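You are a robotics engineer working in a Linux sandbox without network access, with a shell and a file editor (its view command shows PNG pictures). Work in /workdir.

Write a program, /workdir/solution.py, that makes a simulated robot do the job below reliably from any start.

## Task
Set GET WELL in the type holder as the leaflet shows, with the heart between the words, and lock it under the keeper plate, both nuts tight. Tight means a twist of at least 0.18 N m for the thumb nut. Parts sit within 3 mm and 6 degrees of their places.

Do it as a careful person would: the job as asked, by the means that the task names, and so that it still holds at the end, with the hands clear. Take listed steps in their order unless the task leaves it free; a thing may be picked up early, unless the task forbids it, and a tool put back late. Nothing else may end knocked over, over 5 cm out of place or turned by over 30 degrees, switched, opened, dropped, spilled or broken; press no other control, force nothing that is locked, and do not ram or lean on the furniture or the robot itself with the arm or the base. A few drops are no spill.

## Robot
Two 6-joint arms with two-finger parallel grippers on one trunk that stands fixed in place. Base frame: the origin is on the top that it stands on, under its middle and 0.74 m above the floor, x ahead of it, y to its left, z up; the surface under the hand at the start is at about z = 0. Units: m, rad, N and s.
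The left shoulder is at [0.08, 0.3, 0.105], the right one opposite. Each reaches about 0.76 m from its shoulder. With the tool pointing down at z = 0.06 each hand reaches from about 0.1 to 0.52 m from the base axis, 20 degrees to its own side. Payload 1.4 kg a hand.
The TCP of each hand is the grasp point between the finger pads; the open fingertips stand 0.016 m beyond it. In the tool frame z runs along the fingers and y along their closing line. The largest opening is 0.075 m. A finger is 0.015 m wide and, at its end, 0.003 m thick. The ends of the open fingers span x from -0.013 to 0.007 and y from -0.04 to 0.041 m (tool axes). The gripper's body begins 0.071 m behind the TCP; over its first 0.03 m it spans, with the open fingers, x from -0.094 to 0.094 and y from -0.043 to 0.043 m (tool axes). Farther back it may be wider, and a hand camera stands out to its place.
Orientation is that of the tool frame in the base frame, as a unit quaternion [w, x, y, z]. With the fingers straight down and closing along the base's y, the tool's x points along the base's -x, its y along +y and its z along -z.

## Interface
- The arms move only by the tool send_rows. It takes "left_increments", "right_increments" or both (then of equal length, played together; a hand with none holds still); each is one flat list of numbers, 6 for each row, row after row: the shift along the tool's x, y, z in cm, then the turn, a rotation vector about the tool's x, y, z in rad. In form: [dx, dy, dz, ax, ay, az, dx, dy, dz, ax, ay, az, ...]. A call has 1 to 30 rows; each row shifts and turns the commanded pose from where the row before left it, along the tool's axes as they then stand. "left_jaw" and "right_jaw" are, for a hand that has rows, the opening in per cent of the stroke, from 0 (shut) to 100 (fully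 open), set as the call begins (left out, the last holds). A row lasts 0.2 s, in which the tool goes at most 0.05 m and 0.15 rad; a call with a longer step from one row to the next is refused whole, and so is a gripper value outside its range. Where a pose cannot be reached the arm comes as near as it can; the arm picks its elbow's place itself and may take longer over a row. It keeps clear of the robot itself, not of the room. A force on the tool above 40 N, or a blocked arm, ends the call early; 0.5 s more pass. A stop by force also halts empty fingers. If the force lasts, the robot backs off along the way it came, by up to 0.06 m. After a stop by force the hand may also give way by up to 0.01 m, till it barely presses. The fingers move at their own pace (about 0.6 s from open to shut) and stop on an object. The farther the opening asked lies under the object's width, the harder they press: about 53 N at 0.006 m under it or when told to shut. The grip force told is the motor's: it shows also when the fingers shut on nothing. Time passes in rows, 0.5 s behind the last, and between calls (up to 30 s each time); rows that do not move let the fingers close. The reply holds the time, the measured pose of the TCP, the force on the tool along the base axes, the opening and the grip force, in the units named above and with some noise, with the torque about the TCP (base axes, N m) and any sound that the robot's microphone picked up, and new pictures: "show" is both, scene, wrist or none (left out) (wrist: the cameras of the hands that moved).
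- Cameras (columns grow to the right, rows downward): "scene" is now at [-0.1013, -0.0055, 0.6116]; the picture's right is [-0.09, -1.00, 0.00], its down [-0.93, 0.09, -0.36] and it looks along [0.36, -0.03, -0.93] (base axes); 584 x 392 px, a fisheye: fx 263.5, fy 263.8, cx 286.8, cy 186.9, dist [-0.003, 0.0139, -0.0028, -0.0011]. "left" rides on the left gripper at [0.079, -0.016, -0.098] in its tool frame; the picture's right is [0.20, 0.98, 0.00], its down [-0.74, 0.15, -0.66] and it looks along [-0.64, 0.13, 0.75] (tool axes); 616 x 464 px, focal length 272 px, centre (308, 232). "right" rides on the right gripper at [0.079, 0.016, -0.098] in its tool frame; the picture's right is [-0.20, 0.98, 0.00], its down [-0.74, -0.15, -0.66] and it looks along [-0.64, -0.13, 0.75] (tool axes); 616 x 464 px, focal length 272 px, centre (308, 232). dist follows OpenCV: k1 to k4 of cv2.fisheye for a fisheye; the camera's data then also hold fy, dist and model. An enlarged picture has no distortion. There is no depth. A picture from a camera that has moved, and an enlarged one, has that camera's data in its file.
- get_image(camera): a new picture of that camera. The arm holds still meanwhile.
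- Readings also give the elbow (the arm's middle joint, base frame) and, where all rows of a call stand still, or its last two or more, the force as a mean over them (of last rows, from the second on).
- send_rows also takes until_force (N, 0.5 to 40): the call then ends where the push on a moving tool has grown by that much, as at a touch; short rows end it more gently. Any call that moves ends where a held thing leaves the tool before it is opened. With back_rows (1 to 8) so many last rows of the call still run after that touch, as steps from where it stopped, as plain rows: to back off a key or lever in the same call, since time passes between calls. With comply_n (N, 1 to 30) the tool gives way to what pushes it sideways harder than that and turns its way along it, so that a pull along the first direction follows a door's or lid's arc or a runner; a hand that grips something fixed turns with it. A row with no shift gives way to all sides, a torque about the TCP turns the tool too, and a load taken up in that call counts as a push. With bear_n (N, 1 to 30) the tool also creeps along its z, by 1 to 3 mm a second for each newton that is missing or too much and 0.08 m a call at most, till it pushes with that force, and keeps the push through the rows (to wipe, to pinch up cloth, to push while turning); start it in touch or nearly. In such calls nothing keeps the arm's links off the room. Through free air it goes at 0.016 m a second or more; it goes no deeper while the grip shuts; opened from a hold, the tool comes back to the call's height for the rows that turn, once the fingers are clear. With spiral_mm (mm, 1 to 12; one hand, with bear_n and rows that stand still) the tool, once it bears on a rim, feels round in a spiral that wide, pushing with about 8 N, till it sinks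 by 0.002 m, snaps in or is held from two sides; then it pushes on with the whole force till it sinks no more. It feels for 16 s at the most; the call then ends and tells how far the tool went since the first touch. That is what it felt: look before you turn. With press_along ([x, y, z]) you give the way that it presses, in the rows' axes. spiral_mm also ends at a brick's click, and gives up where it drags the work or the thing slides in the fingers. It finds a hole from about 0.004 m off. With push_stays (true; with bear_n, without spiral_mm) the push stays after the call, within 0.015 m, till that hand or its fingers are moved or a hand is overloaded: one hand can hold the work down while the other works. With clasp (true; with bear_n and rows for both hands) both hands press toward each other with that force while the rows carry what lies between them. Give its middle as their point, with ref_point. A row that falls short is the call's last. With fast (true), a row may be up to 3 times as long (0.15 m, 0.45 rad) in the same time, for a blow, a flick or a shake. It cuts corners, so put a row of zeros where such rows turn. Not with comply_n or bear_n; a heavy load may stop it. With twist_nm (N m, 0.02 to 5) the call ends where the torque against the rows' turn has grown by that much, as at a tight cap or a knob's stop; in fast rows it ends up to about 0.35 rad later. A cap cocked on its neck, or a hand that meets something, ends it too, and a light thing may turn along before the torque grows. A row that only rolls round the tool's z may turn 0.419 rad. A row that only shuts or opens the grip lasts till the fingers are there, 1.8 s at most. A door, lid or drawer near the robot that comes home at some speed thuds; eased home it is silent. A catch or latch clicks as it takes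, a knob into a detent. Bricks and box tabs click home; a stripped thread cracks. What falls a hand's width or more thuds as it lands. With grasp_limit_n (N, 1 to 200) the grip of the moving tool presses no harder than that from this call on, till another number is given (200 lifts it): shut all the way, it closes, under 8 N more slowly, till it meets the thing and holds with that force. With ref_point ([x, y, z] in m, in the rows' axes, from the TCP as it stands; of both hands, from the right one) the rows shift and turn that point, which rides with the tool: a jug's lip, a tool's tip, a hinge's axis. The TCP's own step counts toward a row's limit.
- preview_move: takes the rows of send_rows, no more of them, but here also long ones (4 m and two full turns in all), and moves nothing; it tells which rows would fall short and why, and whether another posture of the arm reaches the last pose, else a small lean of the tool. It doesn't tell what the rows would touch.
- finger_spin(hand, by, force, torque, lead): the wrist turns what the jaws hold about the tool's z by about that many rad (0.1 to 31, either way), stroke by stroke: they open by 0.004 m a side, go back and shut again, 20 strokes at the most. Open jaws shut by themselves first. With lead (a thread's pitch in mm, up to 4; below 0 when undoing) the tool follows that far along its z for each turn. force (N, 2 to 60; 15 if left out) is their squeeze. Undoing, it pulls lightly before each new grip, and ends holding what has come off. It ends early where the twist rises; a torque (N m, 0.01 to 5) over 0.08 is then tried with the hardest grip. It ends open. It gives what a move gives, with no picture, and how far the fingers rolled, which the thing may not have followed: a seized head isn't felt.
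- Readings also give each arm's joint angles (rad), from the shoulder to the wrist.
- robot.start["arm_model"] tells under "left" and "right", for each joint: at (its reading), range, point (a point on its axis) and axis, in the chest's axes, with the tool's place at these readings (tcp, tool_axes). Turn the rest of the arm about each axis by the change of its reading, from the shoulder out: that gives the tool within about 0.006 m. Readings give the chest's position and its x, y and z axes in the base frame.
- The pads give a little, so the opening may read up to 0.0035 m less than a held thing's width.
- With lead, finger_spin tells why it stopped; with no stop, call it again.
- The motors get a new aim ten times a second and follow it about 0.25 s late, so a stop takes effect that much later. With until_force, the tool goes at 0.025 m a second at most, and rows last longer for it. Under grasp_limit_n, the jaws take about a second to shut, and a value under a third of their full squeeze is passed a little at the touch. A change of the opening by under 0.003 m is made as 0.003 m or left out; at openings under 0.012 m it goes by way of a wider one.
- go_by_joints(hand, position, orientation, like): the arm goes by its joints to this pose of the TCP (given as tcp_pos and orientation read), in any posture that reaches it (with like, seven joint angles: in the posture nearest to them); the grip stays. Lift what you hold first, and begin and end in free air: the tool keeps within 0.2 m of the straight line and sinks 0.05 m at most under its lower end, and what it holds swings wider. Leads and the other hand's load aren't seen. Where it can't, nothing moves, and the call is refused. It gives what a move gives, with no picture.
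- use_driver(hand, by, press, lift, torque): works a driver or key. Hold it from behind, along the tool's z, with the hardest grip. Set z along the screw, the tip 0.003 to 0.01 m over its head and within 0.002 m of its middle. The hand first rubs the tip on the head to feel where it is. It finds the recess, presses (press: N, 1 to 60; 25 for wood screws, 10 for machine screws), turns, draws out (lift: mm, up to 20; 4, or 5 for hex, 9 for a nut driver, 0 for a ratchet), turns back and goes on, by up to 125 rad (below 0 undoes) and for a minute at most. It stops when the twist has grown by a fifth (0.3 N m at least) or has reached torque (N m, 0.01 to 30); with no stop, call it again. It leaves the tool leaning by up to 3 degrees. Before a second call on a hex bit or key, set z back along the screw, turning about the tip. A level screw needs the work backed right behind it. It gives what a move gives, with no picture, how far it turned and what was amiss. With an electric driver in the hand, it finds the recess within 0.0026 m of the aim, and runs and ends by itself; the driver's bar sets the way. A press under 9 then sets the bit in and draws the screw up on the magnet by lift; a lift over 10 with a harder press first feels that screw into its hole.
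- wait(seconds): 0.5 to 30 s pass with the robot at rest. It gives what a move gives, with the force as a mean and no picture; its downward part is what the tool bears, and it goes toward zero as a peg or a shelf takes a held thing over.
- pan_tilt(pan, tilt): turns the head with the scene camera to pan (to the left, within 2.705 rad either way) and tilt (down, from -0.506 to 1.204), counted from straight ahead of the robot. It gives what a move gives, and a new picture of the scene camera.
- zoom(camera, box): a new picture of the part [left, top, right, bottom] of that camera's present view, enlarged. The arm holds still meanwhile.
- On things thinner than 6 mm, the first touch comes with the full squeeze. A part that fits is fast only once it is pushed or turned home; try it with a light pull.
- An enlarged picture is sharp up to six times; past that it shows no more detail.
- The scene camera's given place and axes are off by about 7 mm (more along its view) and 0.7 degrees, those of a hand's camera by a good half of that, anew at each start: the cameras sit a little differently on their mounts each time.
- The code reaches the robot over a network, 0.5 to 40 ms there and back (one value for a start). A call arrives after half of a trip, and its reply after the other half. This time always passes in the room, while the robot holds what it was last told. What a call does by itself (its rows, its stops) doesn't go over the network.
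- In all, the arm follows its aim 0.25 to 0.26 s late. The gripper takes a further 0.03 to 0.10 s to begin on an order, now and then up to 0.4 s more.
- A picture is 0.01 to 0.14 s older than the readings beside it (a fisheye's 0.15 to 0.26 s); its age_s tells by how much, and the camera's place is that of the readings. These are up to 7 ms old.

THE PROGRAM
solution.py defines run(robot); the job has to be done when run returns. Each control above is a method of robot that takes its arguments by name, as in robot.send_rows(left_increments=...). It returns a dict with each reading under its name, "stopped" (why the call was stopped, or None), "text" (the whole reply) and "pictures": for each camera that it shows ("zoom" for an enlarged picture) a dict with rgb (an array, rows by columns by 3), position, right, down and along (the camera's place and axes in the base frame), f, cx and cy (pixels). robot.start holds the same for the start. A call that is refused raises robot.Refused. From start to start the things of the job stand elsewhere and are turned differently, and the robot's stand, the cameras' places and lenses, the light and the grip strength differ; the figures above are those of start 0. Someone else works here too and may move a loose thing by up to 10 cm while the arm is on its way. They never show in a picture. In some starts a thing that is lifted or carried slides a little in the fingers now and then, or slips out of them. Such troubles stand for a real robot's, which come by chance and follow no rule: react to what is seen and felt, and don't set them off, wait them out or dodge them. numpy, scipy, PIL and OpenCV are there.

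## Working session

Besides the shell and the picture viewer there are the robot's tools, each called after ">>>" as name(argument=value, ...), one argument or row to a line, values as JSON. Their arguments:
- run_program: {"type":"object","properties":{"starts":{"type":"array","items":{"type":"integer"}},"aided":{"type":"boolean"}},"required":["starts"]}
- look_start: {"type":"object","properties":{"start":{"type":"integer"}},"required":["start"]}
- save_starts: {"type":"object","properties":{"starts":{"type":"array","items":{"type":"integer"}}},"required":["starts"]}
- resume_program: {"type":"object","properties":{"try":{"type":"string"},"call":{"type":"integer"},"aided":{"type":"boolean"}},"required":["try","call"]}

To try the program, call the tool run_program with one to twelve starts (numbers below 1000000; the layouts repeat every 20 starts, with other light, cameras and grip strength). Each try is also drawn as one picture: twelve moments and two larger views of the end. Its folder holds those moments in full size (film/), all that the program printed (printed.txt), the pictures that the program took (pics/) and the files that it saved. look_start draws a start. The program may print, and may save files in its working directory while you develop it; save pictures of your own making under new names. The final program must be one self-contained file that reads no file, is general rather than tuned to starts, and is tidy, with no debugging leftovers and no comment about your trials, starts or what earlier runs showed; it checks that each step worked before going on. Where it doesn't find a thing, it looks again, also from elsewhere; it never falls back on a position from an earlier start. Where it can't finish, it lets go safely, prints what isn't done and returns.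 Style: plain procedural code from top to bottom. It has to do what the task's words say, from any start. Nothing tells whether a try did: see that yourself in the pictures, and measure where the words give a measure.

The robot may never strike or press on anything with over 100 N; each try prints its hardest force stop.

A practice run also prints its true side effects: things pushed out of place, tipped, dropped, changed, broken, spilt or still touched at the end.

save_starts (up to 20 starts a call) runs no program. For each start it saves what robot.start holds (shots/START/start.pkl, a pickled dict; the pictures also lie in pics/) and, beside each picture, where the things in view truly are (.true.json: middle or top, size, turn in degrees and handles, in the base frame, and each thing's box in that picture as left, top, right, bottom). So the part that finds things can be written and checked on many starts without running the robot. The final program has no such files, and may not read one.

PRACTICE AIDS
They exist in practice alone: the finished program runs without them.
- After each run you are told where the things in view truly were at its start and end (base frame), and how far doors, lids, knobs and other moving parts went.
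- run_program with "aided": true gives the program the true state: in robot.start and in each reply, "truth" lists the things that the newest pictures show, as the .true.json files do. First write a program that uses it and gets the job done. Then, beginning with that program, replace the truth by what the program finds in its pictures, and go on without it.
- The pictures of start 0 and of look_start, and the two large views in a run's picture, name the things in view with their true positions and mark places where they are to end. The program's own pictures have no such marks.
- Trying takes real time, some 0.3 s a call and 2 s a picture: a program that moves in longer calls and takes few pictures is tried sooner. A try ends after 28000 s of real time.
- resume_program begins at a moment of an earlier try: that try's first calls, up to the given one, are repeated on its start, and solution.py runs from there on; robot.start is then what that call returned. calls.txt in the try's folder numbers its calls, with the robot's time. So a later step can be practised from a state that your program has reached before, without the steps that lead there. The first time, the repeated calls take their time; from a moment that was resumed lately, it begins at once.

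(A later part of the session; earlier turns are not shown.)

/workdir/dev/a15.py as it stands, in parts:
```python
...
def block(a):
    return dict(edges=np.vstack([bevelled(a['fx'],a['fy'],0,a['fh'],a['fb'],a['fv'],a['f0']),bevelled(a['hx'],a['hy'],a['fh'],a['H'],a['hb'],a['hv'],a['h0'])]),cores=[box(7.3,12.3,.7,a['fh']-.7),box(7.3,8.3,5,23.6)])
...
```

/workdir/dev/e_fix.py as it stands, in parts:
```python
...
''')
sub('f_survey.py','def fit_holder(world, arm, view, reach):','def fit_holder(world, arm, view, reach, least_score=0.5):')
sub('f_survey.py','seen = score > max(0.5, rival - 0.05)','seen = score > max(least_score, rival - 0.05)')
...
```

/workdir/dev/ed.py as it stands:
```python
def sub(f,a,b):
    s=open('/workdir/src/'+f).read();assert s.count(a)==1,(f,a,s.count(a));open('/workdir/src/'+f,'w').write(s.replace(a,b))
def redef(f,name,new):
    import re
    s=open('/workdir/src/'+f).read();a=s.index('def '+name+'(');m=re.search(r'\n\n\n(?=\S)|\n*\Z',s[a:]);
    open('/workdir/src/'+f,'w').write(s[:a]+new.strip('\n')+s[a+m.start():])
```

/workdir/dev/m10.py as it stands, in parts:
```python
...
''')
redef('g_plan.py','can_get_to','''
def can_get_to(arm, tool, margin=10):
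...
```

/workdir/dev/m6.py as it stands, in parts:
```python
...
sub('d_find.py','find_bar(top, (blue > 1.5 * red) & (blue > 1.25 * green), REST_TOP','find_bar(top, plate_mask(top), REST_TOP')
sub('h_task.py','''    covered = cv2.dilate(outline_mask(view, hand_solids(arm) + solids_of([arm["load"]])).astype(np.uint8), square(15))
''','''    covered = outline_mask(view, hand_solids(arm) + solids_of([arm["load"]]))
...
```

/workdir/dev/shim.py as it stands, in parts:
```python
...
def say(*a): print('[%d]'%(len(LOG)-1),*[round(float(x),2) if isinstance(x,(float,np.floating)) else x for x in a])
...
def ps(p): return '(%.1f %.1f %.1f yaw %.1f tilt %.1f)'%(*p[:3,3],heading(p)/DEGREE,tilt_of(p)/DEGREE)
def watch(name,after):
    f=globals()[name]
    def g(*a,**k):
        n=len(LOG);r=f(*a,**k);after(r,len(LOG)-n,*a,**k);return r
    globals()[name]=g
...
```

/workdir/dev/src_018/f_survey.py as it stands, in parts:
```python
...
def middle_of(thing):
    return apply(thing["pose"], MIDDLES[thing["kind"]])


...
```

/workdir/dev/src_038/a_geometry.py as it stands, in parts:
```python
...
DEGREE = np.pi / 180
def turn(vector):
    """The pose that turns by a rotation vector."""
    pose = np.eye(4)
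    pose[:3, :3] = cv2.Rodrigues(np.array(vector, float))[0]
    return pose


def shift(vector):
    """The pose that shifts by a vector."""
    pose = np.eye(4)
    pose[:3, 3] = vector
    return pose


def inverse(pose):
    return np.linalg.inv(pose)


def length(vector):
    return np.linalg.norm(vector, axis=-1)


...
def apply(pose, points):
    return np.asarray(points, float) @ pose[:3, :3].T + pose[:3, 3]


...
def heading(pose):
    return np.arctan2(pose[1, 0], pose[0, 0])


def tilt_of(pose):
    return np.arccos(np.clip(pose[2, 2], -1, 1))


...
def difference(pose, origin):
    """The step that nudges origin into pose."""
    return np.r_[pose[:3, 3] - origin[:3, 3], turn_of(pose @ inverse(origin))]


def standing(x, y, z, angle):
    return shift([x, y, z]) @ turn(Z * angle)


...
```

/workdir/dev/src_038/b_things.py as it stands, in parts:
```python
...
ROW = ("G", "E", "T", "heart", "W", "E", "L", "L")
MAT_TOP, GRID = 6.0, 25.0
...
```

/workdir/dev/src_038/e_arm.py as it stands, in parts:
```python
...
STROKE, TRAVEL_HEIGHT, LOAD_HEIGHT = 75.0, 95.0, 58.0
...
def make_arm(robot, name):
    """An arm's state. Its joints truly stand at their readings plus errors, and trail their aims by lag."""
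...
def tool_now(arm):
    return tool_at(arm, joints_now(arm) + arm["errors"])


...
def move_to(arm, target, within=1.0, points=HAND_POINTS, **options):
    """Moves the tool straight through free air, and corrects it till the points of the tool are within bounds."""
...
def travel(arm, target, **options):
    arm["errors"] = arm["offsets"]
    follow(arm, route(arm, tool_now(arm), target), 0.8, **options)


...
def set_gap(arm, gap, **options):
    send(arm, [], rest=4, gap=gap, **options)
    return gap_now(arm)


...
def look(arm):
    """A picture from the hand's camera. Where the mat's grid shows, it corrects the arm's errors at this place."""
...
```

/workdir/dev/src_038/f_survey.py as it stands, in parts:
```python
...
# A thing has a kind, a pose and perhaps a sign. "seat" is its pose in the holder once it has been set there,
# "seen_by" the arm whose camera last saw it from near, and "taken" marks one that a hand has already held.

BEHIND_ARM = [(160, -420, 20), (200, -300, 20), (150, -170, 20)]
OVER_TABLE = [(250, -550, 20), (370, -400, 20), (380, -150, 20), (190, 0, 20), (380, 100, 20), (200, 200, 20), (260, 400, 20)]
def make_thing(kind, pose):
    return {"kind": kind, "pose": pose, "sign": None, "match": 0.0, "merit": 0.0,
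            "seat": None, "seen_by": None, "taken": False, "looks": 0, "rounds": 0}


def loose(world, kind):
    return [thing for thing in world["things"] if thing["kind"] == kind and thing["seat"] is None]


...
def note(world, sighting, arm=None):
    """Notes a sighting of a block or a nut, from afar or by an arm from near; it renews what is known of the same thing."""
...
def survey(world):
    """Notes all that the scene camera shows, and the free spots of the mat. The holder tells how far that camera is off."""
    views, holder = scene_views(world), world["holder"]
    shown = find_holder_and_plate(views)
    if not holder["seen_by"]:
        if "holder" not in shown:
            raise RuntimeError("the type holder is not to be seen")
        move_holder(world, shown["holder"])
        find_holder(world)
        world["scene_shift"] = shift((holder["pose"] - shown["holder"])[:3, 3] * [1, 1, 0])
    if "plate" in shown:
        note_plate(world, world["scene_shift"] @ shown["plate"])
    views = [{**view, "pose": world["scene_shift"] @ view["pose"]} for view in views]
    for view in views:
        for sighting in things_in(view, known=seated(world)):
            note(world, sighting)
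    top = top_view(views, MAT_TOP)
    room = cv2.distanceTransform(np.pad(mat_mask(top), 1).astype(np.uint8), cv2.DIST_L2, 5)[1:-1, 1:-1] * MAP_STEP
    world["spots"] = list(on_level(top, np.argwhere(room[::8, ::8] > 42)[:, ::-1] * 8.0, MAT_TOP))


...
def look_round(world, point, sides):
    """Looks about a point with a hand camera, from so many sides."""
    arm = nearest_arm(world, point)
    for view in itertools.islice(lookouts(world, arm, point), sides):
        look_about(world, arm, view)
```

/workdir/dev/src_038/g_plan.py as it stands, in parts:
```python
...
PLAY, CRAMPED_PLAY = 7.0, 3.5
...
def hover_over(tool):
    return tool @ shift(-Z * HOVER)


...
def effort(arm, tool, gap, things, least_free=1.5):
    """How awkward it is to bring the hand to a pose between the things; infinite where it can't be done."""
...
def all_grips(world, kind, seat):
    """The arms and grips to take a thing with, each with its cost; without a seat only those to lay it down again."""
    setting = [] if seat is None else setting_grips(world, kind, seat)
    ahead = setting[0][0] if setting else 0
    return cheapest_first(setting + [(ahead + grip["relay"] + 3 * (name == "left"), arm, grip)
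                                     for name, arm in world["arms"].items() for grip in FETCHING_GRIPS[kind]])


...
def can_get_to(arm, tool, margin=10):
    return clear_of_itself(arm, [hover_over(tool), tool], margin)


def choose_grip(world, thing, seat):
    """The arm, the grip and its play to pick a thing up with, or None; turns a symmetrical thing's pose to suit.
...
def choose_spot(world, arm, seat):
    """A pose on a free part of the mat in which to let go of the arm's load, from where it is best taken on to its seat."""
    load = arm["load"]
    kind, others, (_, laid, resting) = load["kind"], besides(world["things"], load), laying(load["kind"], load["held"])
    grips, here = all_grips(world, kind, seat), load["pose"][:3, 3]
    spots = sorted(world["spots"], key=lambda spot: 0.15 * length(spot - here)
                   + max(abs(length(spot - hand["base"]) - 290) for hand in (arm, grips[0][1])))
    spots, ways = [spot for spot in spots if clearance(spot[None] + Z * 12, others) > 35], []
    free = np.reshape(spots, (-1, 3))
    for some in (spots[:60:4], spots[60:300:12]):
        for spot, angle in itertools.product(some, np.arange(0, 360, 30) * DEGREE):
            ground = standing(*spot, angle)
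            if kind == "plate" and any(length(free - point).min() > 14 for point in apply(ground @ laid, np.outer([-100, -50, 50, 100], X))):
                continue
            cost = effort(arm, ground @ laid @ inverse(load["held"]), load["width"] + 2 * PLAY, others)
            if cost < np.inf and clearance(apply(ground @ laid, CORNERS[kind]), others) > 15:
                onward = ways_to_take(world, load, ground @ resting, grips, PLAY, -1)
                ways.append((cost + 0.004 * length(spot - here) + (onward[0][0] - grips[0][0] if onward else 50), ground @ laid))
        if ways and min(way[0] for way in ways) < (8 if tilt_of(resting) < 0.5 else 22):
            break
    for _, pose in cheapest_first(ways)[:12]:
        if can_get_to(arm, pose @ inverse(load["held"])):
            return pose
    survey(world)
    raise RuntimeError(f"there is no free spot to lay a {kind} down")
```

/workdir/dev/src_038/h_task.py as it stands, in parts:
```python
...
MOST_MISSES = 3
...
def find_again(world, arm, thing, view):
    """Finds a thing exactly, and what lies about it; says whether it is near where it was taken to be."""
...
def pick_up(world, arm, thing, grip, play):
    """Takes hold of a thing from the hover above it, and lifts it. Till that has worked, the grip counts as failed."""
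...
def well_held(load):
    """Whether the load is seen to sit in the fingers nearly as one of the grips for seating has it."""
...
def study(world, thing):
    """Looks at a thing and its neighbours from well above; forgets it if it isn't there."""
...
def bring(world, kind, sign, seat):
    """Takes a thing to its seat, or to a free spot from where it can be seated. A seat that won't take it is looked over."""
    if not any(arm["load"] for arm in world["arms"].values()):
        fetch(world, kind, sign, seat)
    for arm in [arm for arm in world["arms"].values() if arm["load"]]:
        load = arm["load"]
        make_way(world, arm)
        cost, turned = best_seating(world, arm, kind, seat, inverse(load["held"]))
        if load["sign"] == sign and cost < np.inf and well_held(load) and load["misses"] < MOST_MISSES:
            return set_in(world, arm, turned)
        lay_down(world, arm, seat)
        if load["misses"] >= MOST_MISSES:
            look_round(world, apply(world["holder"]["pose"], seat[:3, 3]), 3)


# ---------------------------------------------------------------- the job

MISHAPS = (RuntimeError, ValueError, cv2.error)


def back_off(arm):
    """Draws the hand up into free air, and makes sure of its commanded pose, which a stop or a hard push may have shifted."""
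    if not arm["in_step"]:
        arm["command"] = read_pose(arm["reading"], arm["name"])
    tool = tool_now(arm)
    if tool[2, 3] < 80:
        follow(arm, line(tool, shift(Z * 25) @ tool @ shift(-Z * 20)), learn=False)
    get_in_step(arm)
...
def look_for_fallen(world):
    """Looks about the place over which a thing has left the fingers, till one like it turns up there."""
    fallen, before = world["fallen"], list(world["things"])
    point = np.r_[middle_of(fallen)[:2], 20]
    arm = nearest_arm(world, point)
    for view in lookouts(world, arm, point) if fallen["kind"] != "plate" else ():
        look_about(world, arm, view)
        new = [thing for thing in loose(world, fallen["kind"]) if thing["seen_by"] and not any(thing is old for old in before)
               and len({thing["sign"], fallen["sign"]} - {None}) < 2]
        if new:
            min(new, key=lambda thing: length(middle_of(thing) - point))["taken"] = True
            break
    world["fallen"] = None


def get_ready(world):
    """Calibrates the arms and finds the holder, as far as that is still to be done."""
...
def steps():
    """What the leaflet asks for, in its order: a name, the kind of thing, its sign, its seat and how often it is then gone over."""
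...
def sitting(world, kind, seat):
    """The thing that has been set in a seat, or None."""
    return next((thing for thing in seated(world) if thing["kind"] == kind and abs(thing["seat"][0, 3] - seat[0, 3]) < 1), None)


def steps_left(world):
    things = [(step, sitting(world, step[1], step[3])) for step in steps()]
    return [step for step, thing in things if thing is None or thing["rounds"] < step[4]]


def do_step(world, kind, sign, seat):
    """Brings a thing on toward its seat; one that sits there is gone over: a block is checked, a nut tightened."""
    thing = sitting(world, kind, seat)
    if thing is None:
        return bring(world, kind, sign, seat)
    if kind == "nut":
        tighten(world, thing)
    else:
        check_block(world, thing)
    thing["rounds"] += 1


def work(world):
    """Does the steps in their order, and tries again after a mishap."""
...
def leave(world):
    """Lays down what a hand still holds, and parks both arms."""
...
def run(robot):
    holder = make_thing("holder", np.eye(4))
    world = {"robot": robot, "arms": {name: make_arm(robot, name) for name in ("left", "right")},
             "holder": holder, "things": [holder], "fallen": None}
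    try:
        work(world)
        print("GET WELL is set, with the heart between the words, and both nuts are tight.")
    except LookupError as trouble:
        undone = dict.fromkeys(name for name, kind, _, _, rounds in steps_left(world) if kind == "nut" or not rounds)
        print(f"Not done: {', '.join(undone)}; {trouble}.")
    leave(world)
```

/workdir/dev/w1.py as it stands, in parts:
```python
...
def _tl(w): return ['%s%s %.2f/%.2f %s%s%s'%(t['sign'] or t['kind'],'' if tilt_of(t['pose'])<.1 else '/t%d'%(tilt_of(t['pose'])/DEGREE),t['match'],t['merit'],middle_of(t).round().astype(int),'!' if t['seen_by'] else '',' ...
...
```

```bash
cd /workdir && grep -v '^$' runs/038_start205/printed.txt | sed -n '96,165p;195,215p' | cut -c1-230
```

```text
[433]   sight [-0.   0.3 -7.3] max 0.4 held off [-0.8  0.1 -0. ] [ 0.3 -0.7 -0.1] (297.1 -232.2 23.0 yaw -90.5 tilt 0.3) ?0.77 ?0.83 b0.87 F [0.8, -1.1, -0.2]
[436]   sight [-0.4 -0.1 -2.8] max 0.5 held off [-1.1 -0.   0.5] [ 0.4 -0.7  0. ] (297.1 -232.2 22.9 yaw -90.5 tilt 0.4) ?0.77 ?0.82 b0.86 F [0.1, -0.1, -0.2]
[441]  sits True block:E [ 0.2  0.1  0.1 -0.6 -0.   0. ] ?0.83 ?0.81 b0.84
[442] grip block:L (245.8 -33.0 6.3 yaw 117.5 tilt 0.1) right w 18 set lean 0 play 7.0 calls 1
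[445]   about L 0.94/2.26 [246 -34  18]!
[445]  found True block:L (246.2 -33.9 5.7 yaw 117.5 tilt 0.1) s 0.84 m 2.26 0.94
[457]  picked 12 gap 17.0 held off [0.  0.  0.3] [ 0.1 -0.2 -0. ] True b0.90 b0.87 b0.89
Trying the L in pocket 7 again, as the right arm stopped: stopped in row 6 (right hand): the held thing left the tool; the commanded pose is now the measured one.
[460] freed (269.2 -67.0 64.6 yaw 93.1 tilt 1.8)
[465]   about nut 0.00/1.74 [389  37  18]! | block/t87 0.00/1.73 [259 -21  14]!
[468] grip block:None (253.7 -31.6 13.0 yaw 52.2 tilt 87.3) left w 26 relay lean 27 play 7.0 calls 3
[473]   about L/t90 0.94/2.22 [287 -21  14]!T | F 0.93/2.26 [342 -32  18]!
[473]  found True block:L (281.4 -31.9 14.5 yaw -84.0 tilt 90.4) s 0.85 m 2.22 0.94
[476] grip block:L (281.4 -31.9 14.5 yaw -84.0 tilt 90.4) right w 25 relay lean 0 play 7.0 calls 3
[480]   about L/t90 0.94/1.64 [258 -21  15]!T
[480]  found True block:L (253.1 -31.6 15.0 yaw -83.3 tilt 90.8) s 0.65 m 1.64 0.94
[481] grip block:L (253.1 -31.6 15.0 yaw -83.3 tilt 90.8) right w 26 relay lean 5 play 7.0 calls 1
[484]   about L/t89 0.94/1.71 [259 -20  13]!T
[484]  found True block:L (254.0 -31.1 12.5 yaw -4.6 tilt 89.9) s 0.71 m 1.71 0.94
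[502]  picked 18 gap 25.0 held off [-0.1  0.2 -0.7] [ 0.1 -0.5  0. ] True b0.67 b0.38 b0.71
[503]  spot (369.0 -66.6 14.1 yaw 110.4 tilt 90.5)
[510]  laid 8
[511] grip block:L (369.1 -66.6 14.1 yaw -152.8 tilt 90.0) right w 26 relay lean 30 play 7.0 calls 1
[514]   about holder 0.00/0.00 [ 298 -231   24]! | L/t90 0.94/1.63 [377 -76  17]!T
[514]  found True block:L (371.2 -65.6 17.5 yaw 71.2 tilt 90.7) s 0.74 m 1.63 0.94
[524]    move_to off 5 2.4/1.0 elbow 1.61
[528]  picked 14 gap 25.0 held off [ 2.  -0.2 -1.8] [-0.7  2.4 -0.6] True b0.58 b0.43 b0.74
[529]  spot (291.5 -511.0 7.8 yaw 29.1 tilt 19.6)
[539]  laid 11
[540] grip block:L (295.0 -509.0 5.0 yaw 28.8 tilt 0.2) right w 18 set lean 0 play 7.0 calls 1
[543]   about L 0.97/2.25 [ 290 -513   18]!T
[543]  found True block:L (290.1 -512.5 6.2 yaw 28.7 tilt 0.1) s 0.84 m 2.25 0.97
[556]  picked 13 gap 17.0 held off [-0.6 -0.   0.6] [ 0.2 -0.1  0. ] True b0.82 b0.84 b0.91
Trying the L in pocket 7 again, as the right arm stopped: stopped in row 15 (right hand): the held thing left the tool; the commanded pose is now the measured one.
[559] freed (294.4 -336.9 65.3 yaw -52.9 tilt 0.6)
[566]   about holder 0.00/0.00 [ 297 -232   23]! | block/t109 0.00/1.57 [ 300 -401   20]! | block/t88 0.00/1.77 [ 312 -452   13]!
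[567] grip block:None (301.6 -412.2 23.7 yaw -171.8 tilt 109.3) right w 16 relay lean 7 play 7.0 calls 1
[570]   about block/t109 0.00/1.61 [ 301 -401   19]!T
[570]  found True block:None (302.1 -412.4 23.0 yaw -171.9 tilt 109.3) s 0.65 m 1.61 0.00
[581]  picked 11 gap 15.4 held off [-0.5 -0.1  0.8] [-0.1  0.2 -0.1] True b0.51 b0.62 b0.76
[582]  spot (236.9 -418.7 18.7 yaw -30.1 tilt 81.2)
Trying the L in pocket 7 again, as the block has turned in the fingers.
[588] freed None
[589]  spot (256.9 -407.4 22.3 yaw -60.3 tilt 109.0)
Trying the L in pocket 7 again, as the block has turned in the fingers.
[594] freed None
[595]  spot (253.0 -402.8 18.7 yaw -30.3 tilt 81.0)
[602]  laid 8
[603] grip block:None (253.1 -402.7 19.1 yaw -30.5 tilt 90.0) right w 16 relay lean 24 play 7.0 calls 1
[607]   about block/t107 0.00/1.77 [ 245 -419   19]!T
[607]  found True block:None (250.8 -408.9 22.4 yaw -29.8 tilt 107.5) s 0.82 m 1.77 0.00
[608] grip block:None (250.8 -408.9 22.4 yaw -29.8 tilt 107.5) right w 16 relay lean 30 play 7.0 calls 1
[611]   about block/t108 0.00/1.65 [ 245 -419   17]!T
[611]  found True block:None (250.8 -408.9 21.2 yaw -30.3 tilt 108.2) s 0.66 m 1.65 0.00
[621]  picked 10 gap 15.4 held off [-0.1  0.1  0.4] [ 0.1  0.3 -0.5] True b0.59 b0.39 b0.62
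[622]  spot (240.3 -416.7 13.6 yaw 119.7 tilt 39.7)
[630]  laid 9
[631] grip block:L (342.5 -573.7 6.0 yaw 158.1 tilt 0.0) right w 18 set lean 0 play 7.0 calls 1
[634]   about L 0.96/2.29 [ 342 -573   18]! | block 0.00/2.00 [ 247 -413   17]T
[634]  found True block:L (342.5 -573.4 6.3 yaw 158.1 tilt 0.1) s 0.87 m 2.29 0.96
[651]  picked 17 gap 17.0 held off [-0.2 -0.  -0.4] [ 0.1 -0.  -0.3] True b0.34 b0.90 b0.91
[654]   sight [ -1.1  -2.8 -32.4] max 3.0 held off [-0.1  0.1 -0.4] [ 0.2 -0.3 -0. ] (297.2 -232.3 23.3 yaw -90.6 tilt 0.2) ?0.60 ?0.83 b0.93 F [0.2, -0.6, 0.3]
[657]   sight [-0.7  0.1 -9.2] max 0.8 held off [-0.1  0.  -0.4] [ 0.2 -0.3 -0.2] (297.1 -232.3 23.1 yaw -90.5 tilt 0.0) ?0.79 ?0.82 b0.90 F [-1.0, 0.0, 0.1]
[660]   sight [ 0.1  0.3 -1.7] max 0.4 held off [-0.1 -0.  -0.3] [ 0.1 -0.5 -0.3] (297.1 -232.3 23.2 yaw -90.6 tilt 0.1) ?0.77 ?0.80 b0.85 F [0.6, -1.0, 1.1]
[665]  sits True block:L [ 0.1 -0.1  0.1  0.8 -0.1 -0.1] ?0.80 ?0.81 b0.81
[669]   about L 0.97/2.21 [ 238 -417   18]!T
[669]  found True block:L (238.0 -417.3 6.4 yaw -60.3 tilt 0.1) s 0.83 m 2.21 0.97
[669]  studied block:L 4
[670] grip block:L (238.0 -417.3 6.4 yaw -60.3 tilt 0.1) right w 18 set lean 0 play 7.0 calls 1
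[673]   about L 0.97/2.22 [ 238 -417   18]!T
[764]   about nut 0.00/1.75 [390  37  18]!
[764]  found True nut:None (389.8 36.9 5.8 yaw 180.0 tilt 0.2) s 0.77 m 1.75 0.00
[774]  picked 10 gap 26.9 held off [-1.3 -0.1  1. ] [ 0.1 -0.1 -0. ] True n0.84 n0.86 n0.86
[775]  spot (375.0 -77.0 6.0 yaw 150.1 tilt 0.1)
Trying the left nut again, as the right arm stopped: stopped in row 13 (right hand): the held thing left the tool; the commanded pose is now the measured one.
[779] freed (372.0 -77.0 50.2 yaw 150.2 tilt 0.8)
[783]   about nut 0.00/1.74 [368 -77  17]!
[784] grip nut:None (367.8 -77.4 5.3 yaw 120.0 tilt 0.1) right w 28 set lean 0 play 7.0 calls 1
[788]   about nut 0.00/1.67 [368 -78  18]!T
[788]  found True nut:None (367.5 -77.8 5.5 yaw 120.0 tilt 0.1) s 0.74 m 1.67 0.00
[798]  picked 10 gap 26.6 held off [0.1 0.  0.3] [ 0.  -0.1  0. ] True n0.78 n0.78 n0.79
[802]   sight [ -0.7  -1.9 -30.1] max 2.1 held off [0.2 0.  0.1] [-0.1 -0.3 -0. ] (297.5 -232.5 23.7 yaw -90.4 tilt 0.1) ?0.72 ?0.75 n0.76 F [1.8, 1.1, -0.3]
[805]   sight [ 0.9 -0.5 -8.7] max 1.1 held off [ 0.5  0.1 -0.3] [-0.  -0.1 -0. ] (297.4 -232.5 23.5 yaw -90.4 tilt 0.3) ?0.71 ?0.71 n0.79 F [-0.1, -0.9, 0.4]
[808]   sight [ 0.8  0.6 -1.9] max 1.0 held off [ 0.3  0.1 -0.1] [-0.2 -0.1 -0. ] (297.4 -232.4 23.4 yaw -90.5 tilt 0.4) ?0.69 ?0.71 n0.75 F [-0.6, -0.7, 1.1]
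[810]   turn False h 5.0 T [-0.03, -0.01, 0.04] gf 53.8 roll -1.74
[814]  sits True nut:None [ 0.3 -0.   0.1  0.2 -0.2 -0. ] ?0.80 ?0.70 n0.70
[818]  sits True nut:None [-0.1 -0.2 -0.3  0.6 -0.3 -0. ] ?0.71 ?0.66 n0.79
[823]   turn False h 4.7 T [0.02, -0.09, 0.05] gf 24.4 roll -1.73
[828]  sits True nut:None [-0.1 -0.1 -0.1  1.2 -0.4 -0. ] ?0.68 ?0.65 n0.79
[833]   turn False h 4.6 T [0.07, -0.3, 0.03] gf 26.6 roll -1.73
[838]  sits True nut:None [-0.2 -0.2 -0.7  1.2 -0.4 -0. ] ?0.69 ?0.66 n0.80
```

```bash
cd /workdir && for d in runs/03[15678]_*; do grep -m1 '\] survey' $d/printed.txt | tr '|' '\n' | grep '^ [CF][ /]' | tr '\n' ' ' | sed "s|^|${d#runs/} |; s|$|\n|"; done; grep -n 'def \|^[A-Z]' dev/x9.py; ls dev/x*.py; cat dev/x9.py
```

```text
031_start10  C 0.97/2.22 [ 269 -341   16]   F 0.97/2.19 [259  58  16]  
031_start3  C 0.97/2.23 [ 331 -331   17]   F 0.97/2.17 [324  71  18]  
031_start62  C 0.96/2.23 [ 323 -280   18]   F 0.96/2.14 [323 124  15]  
031_start8  C 0.97/2.22 [ 333 -337   15]   F 0.97/2.16 [331  60  17]  
035_start101  C 0.96/2.22 [ 310 -340   19]   F 0.98/2.14 [337  67  16]  
035_start102  C 0.96/2.22 [ 323 -275   16]   F 0.97/2.15 [322 121  16]  
035_start104  C 0.96/2.24 [ 337 -330   18]   F 0.97/2.15 [334  70  18]  
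035_start109  C 0.97/2.22 [ 290 -238   18]   F 0.97/2.20 [291 163  18]  
035_start87  C 0.96/2.24 [ 320 -335   15]   F 0.97/2.14 [325  60  14]  
035_start90  C 0.97/2.22 [ 269 -338   14]   F 0.97/2.19 [258  59  15]  
035_start91  C 0.97/2.19 [ 319 -427   13]   F 0.95/2.19 [324 -38  14]  
035_start94  C 0.96/2.22 [ 306 -341   18]   F 0.98/2.16 [302  62  18]  
035_start95  C 0.96/2.20 [ 295 -329   18]   F 0.98/2.13 [296  80  18]  
035_start96  C 0.96/2.25 [ 314 -325   17]   F 0.97/2.12 [317  76  18]  
035_start98  C 0.97/2.19 [ 326 -242   12]   F 0.96/2.18 [327 150  14]  
035_start99  C 0.97/2.24 [ 333 -328   17]   F 0.98/2.12 [338  73  16]  
037_start128  C 0.97/2.21 [ 330 -338   18]   F 0.97/2.07 [335  68  17]  
037_start147  C 0.96/2.24 [ 319 -334   17]   F 0.97/2.18 [324  63  17]  
038_start200  C 0.97/2.20 [ 320 -330   17]   F 0.98/2.17 [321  69  18]  
038_start201  C 0.96/2.24 [ 313 -336   15]   F 0.97/2.15 [335  61  16]  
038_start202  C 0.97/2.21 [ 324 -274   15]   F 0.97/2.07 [323 120  13]  
038_start203  C 0.96/2.24 [ 327 -327   16]   F 0.97/2.17 [326  69  17]  
038_start204  C 0.96/2.23 [ 335 -329   15]   F 0.96/2.17 [339  66  15]  
038_start205  C 0.96/2.22 [ 311 -436   19]   F 0.95/2.13 [316 -30  16]  
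038_start206  C 0.96/2.24 [ 329 -431   18]   F 0.97/2.22 [324 -32  18]  
038_start207  C 0.97/2.19 [ 318 -336   19]   F 0.98/2.17 [324  66  20]  
038_start208  C 0.97/2.24 [ 331 -336   16]   F 0.97/2.17 [333  63  18]  
038_start209  C 0.97/2.24 [ 292 -236   15]   F 0.98/2.19 [292 162  17]  
038_start210  C 0.97/2.22 [ 266 -340   16]   F 0.98/2.21 [261  58  18]  
038_start211  C 0.96/2.24 [ 322 -431   17]   F 0.97/2.17 [317 -32  18]  
1:def experiment(robot):
dev/x1.py
dev/x10.py
dev/x11.py
dev/x2.py
dev/x3.py
dev/x4.py
dev/x5.py
dev/x6.py
dev/x7.py
dev/x8.py
dev/x9.py
def experiment(robot):
    w=thaw(robot)
    try: work(w);print('DONE')
    except LookupError as e: print('FAILED',e)
    leave(w)
```

```bash
cd /workdir/dev && export OMP_NUM_THREADS=1 OPENBLAS_NUM_THREADS=1 && cat > e_fix2.py <<'E'
from ed import *
sub('f_survey.py','''# "seen_by" the arm whose camera last saw it from near, and "taken" marks one that a hand has already held.
''','''# "seen_by" the arm whose camera last saw it from near, and "taken" marks one that a hand has already held.
# A spare block is one that the row doesn't need; its home is the pose in which it was first seen.
''')
sub('f_survey.py','''            note(world, sighting)
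    top =''','''            note(world, sighting)
            if sighting["sign"] not in ROW and sighting["match"] > 0.92 and tilt_of(sighting["pose"]) < 0.1:
                world["homes"].setdefault(sighting["sign"], standing(*sighting["pose"][:2, 3], MAT_TOP, heading(sighting["pose"])))
    top =''')
sub('g_plan.py','''    """A pose on a free part of the mat in which to let go of the arm's load, from where it is best taken on to its seat."""
''','''    """A pose on the mat in which to let go of the arm's load: at its home, or where it is best taken on to its seat."""
''')
sub('g_plan.py','''    grips, here = all_grips(world, kind, seat), load["pose"][:3, 3]
''','''    if load["sign"] in world["homes"] and tilt_of(resting) < 0.5:
        pose = world["homes"][load["sign"]] @ turn(-Z * heading(resting)) @ laid
        tool = pose @ inverse(load["held"])
        if effort(arm, tool, load["width"] + 2 * PLAY, others) < np.inf and can_get_to(arm, tool):
            return pose
    grips, here = all_grips(world, kind, seat), load["pose"][:3, 3]
''')
sub('h_task.py','''        if load["sign"] == sign and cost < np.inf and well_held(load) and load["misses"] < MOST_MISSES:
''','''        for_holder = load["sign"] == sign and sign not in world["homes"]
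        if for_holder and cost < np.inf and well_held(load) and load["misses"] < MOST_MISSES:
''')
sub('h_task.py','''            look_round(world, apply(world["holder"]["pose"], seat[:3, 3]), 3)

''','''            look_round(world, apply(world["holder"]["pose"], seat[:3, 3]), 3)


def put_back(world, sign, seat):
    """Looks whether a spare block still stands at its home, and brings it on toward there if it has been knocked."""
    if not any(arm["load"] for arm in world["arms"].values()):
        for spare in [block for block in loose(world, "block") if block["sign"] == sign][:1]:
            spare["taken"] = True
            study(world, spare)
        offs = [difference(thing["pose"], world["homes"][sign]) for thing in world["things"] if thing["sign"] == sign]
        if any(length(off[:3]) < 35 and length(off[3:]) < 20 * DEGREE for off in offs):
            return world["exposed"].remove(sign)
    bring(world, "block", sign, seat)

''')
sub('h_task.py','''    """Looks about the place over which a thing has left the fingers, till one like it turns up there."""
    fallen, before = world["fallen"], list(world["things"])
    point = np.r_[middle_of(fallen)[:2], 20]
''','''    """Looks about the place over which a thing has left the fingers, till one like it turns up; notes the spares it may have hit."""
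    fallen, before = world["fallen"], list(world["things"])
    point = np.r_[middle_of(fallen)[:2], 20]
    world["exposed"] |= {sign for sign, home in world["homes"].items() if length(home[:3, 3] - point) < 200}
''')
redef('h_task.py','steps_left','''def steps_left(world):
    """The leaflet's steps that are still to be done, then the spare blocks that are to be looked after."""
    things = [(step, sitting(world, step[1], step[3])) for step in steps()]
    spares = [(f"the spare {sign} in its place", "block", sign, inverse(world["holder"]["pose"]) @ world["homes"][sign], 0)
              for sign in sorted(world["exposed"])]
    return [step for step, thing in things if thing is None or thing["rounds"] < step[4]] + spares
''')
sub('h_task.py','''    thing = sitting(world, kind, seat)
    if thing is None:
''','''    if sign in world["homes"]:
        return put_back(world, sign, seat)
    thing = sitting(world, kind, seat)
    if thing is None:
''')
sub('h_task.py','''"things": [holder], "fallen": None}''','''"things": [holder], "fallen": None, "homes": {}, "exposed": set()}''')
E
PYTHONPATH=. python e_fix2.py && cat > x12.py <<'E'
# stress: after the survey, drop a block onto / push over a spare, then run only the spare's step
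def experiment(robot):
    holder=make_thing("holder",np.eye(4))
    w={"robot":robot,"arms":{n:make_arm(robot,n) for n in("left","right")},"holder":holder,"things":[holder],"fallen":None,"homes":{},"exposed":set()}
    get_ready(w);say('homes',{s:ps(p) for s,p in w['homes'].items()})
    rng=np.random.default_rng(int(abs(robot.start['left_tcp_pos'][0])*1e4))
    for sign,home in w['homes'].items():
        spare=[t for t in w['things'] if t['sign']==sign][0];study(w,spare);arm=w['arms'][spare['seen_by']]
        try:
            arm,grip,play=choose_grip(w,spare,None);travel(arm,hover_over(spare['pose']@grip['tool']),gap=STROKE);find_again(w,arm,spare,look(arm))
            old=dict(spare);pick_up(w,arm,spare,grip,play)
            t=tool_now(arm);move_to(arm,shift([*rng.uniform(-25,25,2),20])@t@turn([0,rng.choice([-.6,.6]),rng.uniform(-.8,.8)]),5.)
        except Exception as e: print('setup',e)
        set_gap(arm,50);arm['load']=None;spare.update(old);back_off(arm)
    w['exposed']=set(w['homes']);globals()['steps']=lambda:[]
    try: work(w);print('DONE')
    except LookupError as e: print('FAILED',e)
    say('end',_tl(w));leave(w)
watch('put_back',lambda r,n,w,s,seat:say('put_back',s,n,w['exposed']))
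E
cd .. && ./build.sh dev/w1.py dev/x12.py
```

```text
2263 solution.py
```

>>> run_program(
  starts=[205,202,209,210,201,208],
)

```text
start 205: the program ran to its end; ended at 126 s after 74 calls; force stops 0; side effects: none; picture: runs/039_start205/film.png
truly, at the start (base frame, m): type holder middle [0.305, -0.23, 0.026], turned -90.0 degrees; letter g block middle [0.24, 0.096, 0.019], turned 101.0 degrees; letter e block middle [0.226, -0.513, 0.019], turned 111.0 degrees; letter t block middle [0.452, 0.106, 0.019], turned 155.0 degrees; heart block middle [0.454, -0.537, 0.019], turned -58.0 degrees; letter w block middle [0.413, -0.374, 0.019], turned 73.0 degrees; letter e block middle [0.323, -0.064, 0.019], turned 58.0 degrees; letter l block middle [0.354, -0.571, 0.019], turned 159.0 degrees; letter l block middle [0.252, -0.032, 0.019], turned 118.0 degrees; keeper plate middle [0.425, -0.23, 0.018], turned -90.0 degrees; thumb nut middle [0.395, 0.04, 0.015], turned -90.0 degrees; thumb nut middle [0.395, -0.5, 0.015], turned -90.0 degrees; plate rest middle [0.425, -0.23, 0.011], turned -90.0 degrees; gingham middle [0.298, 0.314, 0.024], its own corners [[0.328, 0.411, 0.003], [0.226, 0.351, 0.001], [0.268, 0.374, 0.027], [0.417, 0.231, 0.001]], 22% lying open; project board middle [0.475, -0.23, 0.003], turned -90.0 degrees; letter c block middle [0.32, -0.43, 0.019], turned -83.0 degrees
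truly, at the end (base frame, m): type holder middle [0.305, -0.23, 0.026], turned -90.0 degrees; letter g block middle [0.24, 0.096, 0.019], turned 101.0 degrees; letter e block middle [0.226, -0.513, 0.019], turned 111.0 degrees; letter t block middle [0.452, 0.106, 0.019], turned 155.0 degrees; letter w block middle [0.413, -0.374, 0.019], turned 73.0 degrees; letter e block middle [0.323, -0.064, 0.019], turned 58.0 degrees; letter l block middle [0.354, -0.571, 0.019], turned 159.0 degrees; letter l block middle [0.252, -0.032, 0.019], turned 118.0 degrees; keeper plate middle [0.425, -0.23, 0.018], turned -90.0 degrees; thumb nut middle [0.395, 0.04, 0.015], turned -90.0 degrees; thumb nut middle [0.395, -0.5, 0.015], turned -90.0 degrees; letter c block middle [0.296, -0.447, 0.018], turned -80.0 degrees; plate rest middle [0.425, -0.23, 0.011], turned -90.0 degrees; project board middle [0.475, -0.23, 0.003], turned -90.0 degrees; gingham middle [0.298, 0.314, 0.024], its own corners [[0.328, 0.411, 0.003], [0.226, 0.351, 0.001], [0.268, 0.374, 0.027], [0.417, 0.231, 0.001]], 22% lying open; leaflet middle [0.656, -0.23, 0.139], turned -90.0 degrees

start 202: the program ran to its end; ended at 135 s after 76 calls; force stops 0; side effects: none; picture: runs/039_start202/film.png
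truly, at the start (base frame, m): type holder middle [0.31, -0.066, 0.026], turned -84.0 degrees; letter g block middle [0.163, 0.115, 0.013], turned -104.0 degrees; letter e block middle [0.162, -0.291, 0.013], turned 30.0 degrees; letter t block middle [0.285, 0.286, 0.019], turned 159.0 degrees; heart block middle [0.302, -0.433, 0.019], turned -85.0 degrees; letter w block middle [0.521, 0.003, 0.019], turned 20.0 degrees; letter e block middle [0.214, 0.174, 0.019], turned -61.0 degrees; letter l block middle [0.275, -0.373, 0.019], turned -105.0 degrees; letter l block middle [0.381, 0.261, 0.019], turned 166.0 degrees; keeper plate middle [0.425, -0.08, 0.018], turned -90.0 degrees; thumb nut middle [0.395, 0.19, 0.015], turned -90.0 degrees; thumb nut middle [0.395, -0.35, 0.015], turned -90.0 degrees; letter c block middle [0.32, -0.28, 0.019], turned -83.0 degrees; letter f block middle [0.32, 0.12, 0.019], turned -90.0 degrees; gingham middle [0.298, 0.464, 0.024], its own corners [[0.328, 0.561, 0.003], [0.226, 0.501, 0.001], [0.268, 0.524, 0.027], [0.417, 0.381, 0.001]], 22% lying open; plate rest middle [0.425, -0.08, 0.011], turned -90.0 degrees
truly, at the end (base frame, m): type holder middle [0.31, -0.066, 0.026], turned -84.0 degrees; letter g block middle [0.163, 0.115, 0.013], turned -104.0 degrees; letter e block middle [0.162, -0.291, 0.013], turned 30.0 degrees; letter t block middle [0.285, 0.286, 0.019], turned 159.0 degrees; heart block middle [0.302, -0.433, 0.019], turned -85.0 degrees; letter w block middle [0.521, 0.003, 0.019], turned 20.0 degrees; letter e block middle [0.214, 0.174, 0.019], turned -61.0 degrees; letter l block middle [0.275, -0.373, 0.019], turned -105.0 degrees; letter l block middle [0.381, 0.261, 0.019], turned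 166.0 degrees; keeper plate middle [0.425, -0.08, 0.018], turned -90.0 degrees; thumb nut middle [0.395, 0.19, 0.015], turned -90.0 degrees; thumb nut middle [0.395, -0.35, 0.015], turned -90.0 degrees; letter c block middle [0.271, -0.256, 0.014], turned -65.0 degrees; gingham middle [0.298, 0.464, 0.024], its own corners [[0.328, 0.561, 0.003], [0.226, 0.501, 0.001], [0.268, 0.524, 0.027], [0.417, 0.381, 0.001]], 22% lying open; plate rest middle [0.425, -0.08, 0.011], turned -90.0 degrees; project board middle [0.475, -0.08, 0.003], turned -90.0 degrees

start 209: the program ran to its end; ended at 557 s after 337 calls; force stops 0; side effects: none; picture: runs/039_start209/film.png
truly, at the start (base frame, m): type holder middle [0.299, -0.056, 0.026], turned 93.0 degrees; letter g block middle [0.481, 0.188, 0.019], turned 9.0 degrees; letter e block middle [0.248, -0.341, 0.019], turned -53.0 degrees; letter t block middle [0.24, 0.308, 0.019], turned -27.0 degrees; heart block middle [0.192, -0.298, 0.019], turned -71.0 degrees; letter w block middle [0.498, -0.102, 0.019], turned 81.0 degrees; letter e block middle [0.195, 0.241, 0.019], turned -35.0 degrees; letter l block middle [0.284, -0.395, 0.019], turned 168.0 degrees; letter l block middle [0.395, 0.288, 0.019], turned -37.0 degrees; keeper plate middle [0.408, -0.037, 0.018], turned -90.0 degrees; thumb nut middle [0.379, 0.233, 0.015], turned -90.0 degrees; thumb nut middle [0.39, -0.316, 0.015], turned -114.0 degrees; letter c block middle [0.303, -0.237, 0.019], turned -83.0 degrees; letter f block middle [0.304, 0.163, 0.019], turned -90.0 degrees; gingham middle [0.298, 0.514, 0.024], its own corners [[0.328, 0.611, 0.003], [0.226, 0.551, 0.001], [0.268, 0.574, 0.027], [0.417, 0.431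, 0.001]], 22% lying open; plate rest middle [0.408, -0.037, 0.011], turned -90.0 degrees
truly, at the end (base frame, m): type holder middle [0.299, -0.056, 0.026], turned 93.0 degrees; letter g block middle [0.481, 0.188, 0.019], turned 9.0 degrees; letter e block middle [0.248, -0.341, 0.019], turned -53.0 degrees; letter t block middle [0.24, 0.308, 0.019], turned -27.0 degrees; heart block middle [0.192, -0.298, 0.019], turned -71.0 degrees; letter w block middle [0.498, -0.102, 0.019], turned 81.0 degrees; letter e block middle [0.195, 0.241, 0.019], turned -35.0 degrees; letter l block middle [0.284, -0.395, 0.019], turned 168.0 degrees; letter l block middle [0.395, 0.288, 0.019], turned -37.0 degrees; keeper plate middle [0.408, -0.037, 0.018], turned -90.0 degrees; thumb nut middle [0.379, 0.233, 0.015], turned -90.0 degrees; thumb nut middle [0.39, -0.316, 0.015], turned -114.0 degrees; gingham middle [0.298, 0.514, 0.024], its own corners [[0.328, 0.611, 0.003], [0.226, 0.551, 0.001], [0.268, 0.574, 0.027], [0.417, 0.431, 0.001]], 22% lying open; letter c block middle [0.307, -0.241, 0.019], turned -83.0 degrees; letter f block middle [0.294, 0.162, 0.019], turned -90.0 degrees

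start 210: the program ran to its end; ended at 618 s after 408 calls; force stops 0; side effects: none; picture: runs/039_start210/film.png
truly, at the start (base frame, m): type holder middle [0.236, -0.177, 0.026], turned -82.0 degrees; letter g block middle [0.166, 0.108, 0.019], turned -9.0 degrees; letter e block middle [0.283, -0.428, 0.019], turned -84.0 degrees; letter t block middle [0.124, 0.146, 0.017], turned -71.0 degrees; letter w block middle [0.469, -0.13, 0.019], turned 120.0 degrees; letter e block middle [0.413, 0.184, 0.019], turned 46.0 degrees; letter l block middle [0.343, -0.469, 0.019], turned 159.0 degrees; letter l block middle [0.312, 0.187, 0.019], turned -64.0 degrees; keeper plate middle [0.373, -0.141, 0.018], turned -89.0 degrees; thumb nut middle [0.337, 0.128, 0.015], turned -89.0 degrees; thumb nut middle [0.349, -0.411, 0.015], turned -89.0 degrees; letter c block middle [0.273, -0.343, 0.019], turned -82.0 degrees; plate rest middle [0.373, -0.141, 0.011], turned -89.0 degrees; project board middle [0.423, -0.14, 0.003], turned -89.0 degrees; gingham middle [0.248, 0.414, 0.024], its own corners [[0.278, 0.511, 0.003], [0.176, 0.451, 0.001], [0.218, 0.474, 0.027], [0.367, 0.331, 0.001]], 22% lying open; leaflet middle [0.604, -0.136, 0.139], turned -89.0 degrees
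truly, at the end (base frame, m): type holder middle [0.236, -0.177, 0.026], turned -82.0 degrees; letter g block middle [0.166, 0.108, 0.019], turned -9.0 degrees; letter e block middle [0.283, -0.428, 0.019], turned -84.0 degrees; letter t block middle [0.124, 0.146, 0.017], turned -71.0 degrees; letter w block middle [0.469, -0.13, 0.019], turned 120.0 degrees; letter e block middle [0.413, 0.184, 0.019], turned 46.0 degrees; letter l block middle [0.343, -0.469, 0.019], turned 159.0 degrees; letter l block middle [0.312, 0.187, 0.019], turned -64.0 degrees; keeper plate middle [0.373, -0.141, 0.018], turned -89.0 degrees; thumb nut middle [0.337, 0.128, 0.015], turned -89.0 degrees; thumb nut middle [0.349, -0.411, 0.015], turned -89.0 degrees; gingham middle [0.248, 0.414, 0.024], its own corners [[0.278, 0.511, 0.003], [0.176, 0.451, 0.001], [0.218, 0.474, 0.027], [0.367, 0.331, 0.001]], 22% lying open; letter c block middle [0.27, -0.341, 0.019], turned -83.0 degrees

start 201: the program ran to its end; ended at 649 s after 372 calls; force stops 0; side effects: none; picture: runs/039_start201/film.png
truly, at the start (base frame, m): type holder middle [0.299, -0.138, 0.026], turned -94.0 degrees; letter g block middle [0.279, 0.192, 0.019], turned 57.0 degrees; letter e block middle [0.383, -0.474, 0.019], turned 2.0 degrees; letter t block middle [0.356, 0.19, 0.019], turned 147.0 degrees; letter w block middle [0.484, -0.154, 0.019], turned 26.0 degrees; letter e block middle [0.449, 0.114, 0.019], turned 170.0 degrees; letter l block middle [0.443, -0.408, 0.019], turned 130.0 degrees; letter l block middle [0.206, 0.164, 0.019], turned 105.0 degrees; keeper plate middle [0.418, -0.145, 0.018], turned -94.0 degrees; thumb nut middle [0.405, 0.126, 0.015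], turned -94.0 degrees; thumb nut middle [0.372, -0.413, 0.015], turned -94.0 degrees; letter c block middle [0.301, -0.338, 0.019], turned -87.0 degrees; gingham middle [0.298, 0.414, 0.024], its own corners [[0.328, 0.511, 0.003], [0.226, 0.451, 0.001], [0.268, 0.474, 0.027], [0.417, 0.331, 0.001]], 22% lying open; plate rest middle [0.418, -0.145, 0.011], turned -94.0 degrees; project board middle [0.468, -0.148, 0.003], turned -94.0 degrees; letter f block middle [0.326, 0.061, 0.019], turned -94.0 degrees
truly, at the end (base frame, m): type holder middle [0.299, -0.138, 0.026], turned -94.0 degrees; letter g block middle [0.279, 0.192, 0.019], turned 57.0 degrees; letter e block middle [0.383, -0.474, 0.019], turned 2.0 degrees; letter t block middle [0.356, 0.19, 0.019], turned 147.0 degrees; heart block middle [0.237, -0.496, 0.019], turned -90.0 degrees; letter w block middle [0.484, -0.154, 0.019], turned 26.0 degrees; letter e block middle [0.449, 0.114, 0.019], turned 170.0 degrees; letter l block middle [0.443, -0.408, 0.019], turned 130.0 degrees; letter l block middle [0.206, 0.164, 0.019], turned 105.0 degrees; keeper plate middle [0.418, -0.145, 0.018], turned -94.0 degrees; thumb nut middle [0.405, 0.126, 0.015], turned -94.0 degrees; thumb nut middle [0.372, -0.413, 0.015], turned -94.0 degrees; gingham middle [0.298, 0.414, 0.024], its own corners [[0.328, 0.511, 0.003], [0.226, 0.451, 0.001], [0.268, 0.474, 0.027], [0.417, 0.331, 0.001]], 22% lying open; letter c block middle [0.304, -0.335, 0.019], turned -85.0 degrees

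start 208: the program ran to its end; ended at 1031 s after 539 calls; force stops 0; side effects: none; picture: runs/039_start208/film.png
truly, at the start (base frame, m): type holder middle [0.309, -0.176, 0.026], turned -97.0 degrees; letter g block middle [0.194, 0.214, 0.019], turned 112.0 degrees; letter e block middle [0.358, -0.463, 0.019], turned -79.0 degrees; letter t block middle [0.143, 0.051, 0.013], turned -54.0 degrees; letter w block middle [0.5, -0.338, 0.019], turned -147.0 degrees; letter e block middle [0.168, 0.142, 0.008], turned -30.0 degrees; letter l block middle [0.324, 0.023, 0.019], turned -86.0 degrees; keeper plate middle [0.425, -0.13, 0.018], turned -90.0 degrees; thumb nut middle [0.395, 0.14, 0.015], turned -90.0 degrees; thumb nut middle [0.395, -0.4, 0.015], turned -90.0 degrees; letter c block middle [0.32, -0.33, 0.019], turned -83.0 degrees; gingham middle [0.298, 0.414, 0.024], its own corners [[0.328, 0.511, 0.003], [0.226, 0.451, 0.001], [0.268, 0.474, 0.027], [0.417, 0.331, 0.001]], 22% lying open; plate rest middle [0.425, -0.13, 0.011], turned -90.0 degrees; project board middle [0.475, -0.13, 0.003], turned -90.0 degrees; letter f block middle [0.32, 0.07, 0.019], turned -90.0 degrees; leaflet middle [0.656, -0.13, 0.139], turned -90.0 degrees
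truly, at the end (base frame, m): type holder middle [0.309, -0.176, 0.026], turned -97.0 degrees; letter g block middle [0.194, 0.214, 0.019], turned 112.0 degrees; letter e block middle [0.358, -0.463, 0.019], turned -79.0 degrees; letter t block middle [0.143, 0.051, 0.013], turned -54.0 degrees; heart block middle [0.288, -0.493, 0.019], turned -87.0 degrees; letter w block middle [0.5, -0.338, 0.019], turned -147.0 degrees; letter e block middle [0.168, 0.142, 0.008], turned -30.0 degrees; letter l block middle [0.172, -0.342, 0.013], turned -82.0 degrees; letter l block middle [0.324, 0.023, 0.019], turned -87.0 degrees; keeper plate middle [0.425, -0.13, 0.018], turned -90.0 degrees; thumb nut middle [0.395, 0.14, 0.015], turned -90.0 degrees; thumb nut middle [0.395, -0.4, 0.015], turned -90.0 degrees; gingham middle [0.298, 0.414, 0.024], its own corners [[0.328, 0.511, 0.003], [0.226, 0.451, 0.001], [0.268, 0.474, 0.027], [0.417, 0.331, 0.001]], 22% lying open; letter c block middle [0.324, -0.329, 0.019], turned -82.0 degrees
```

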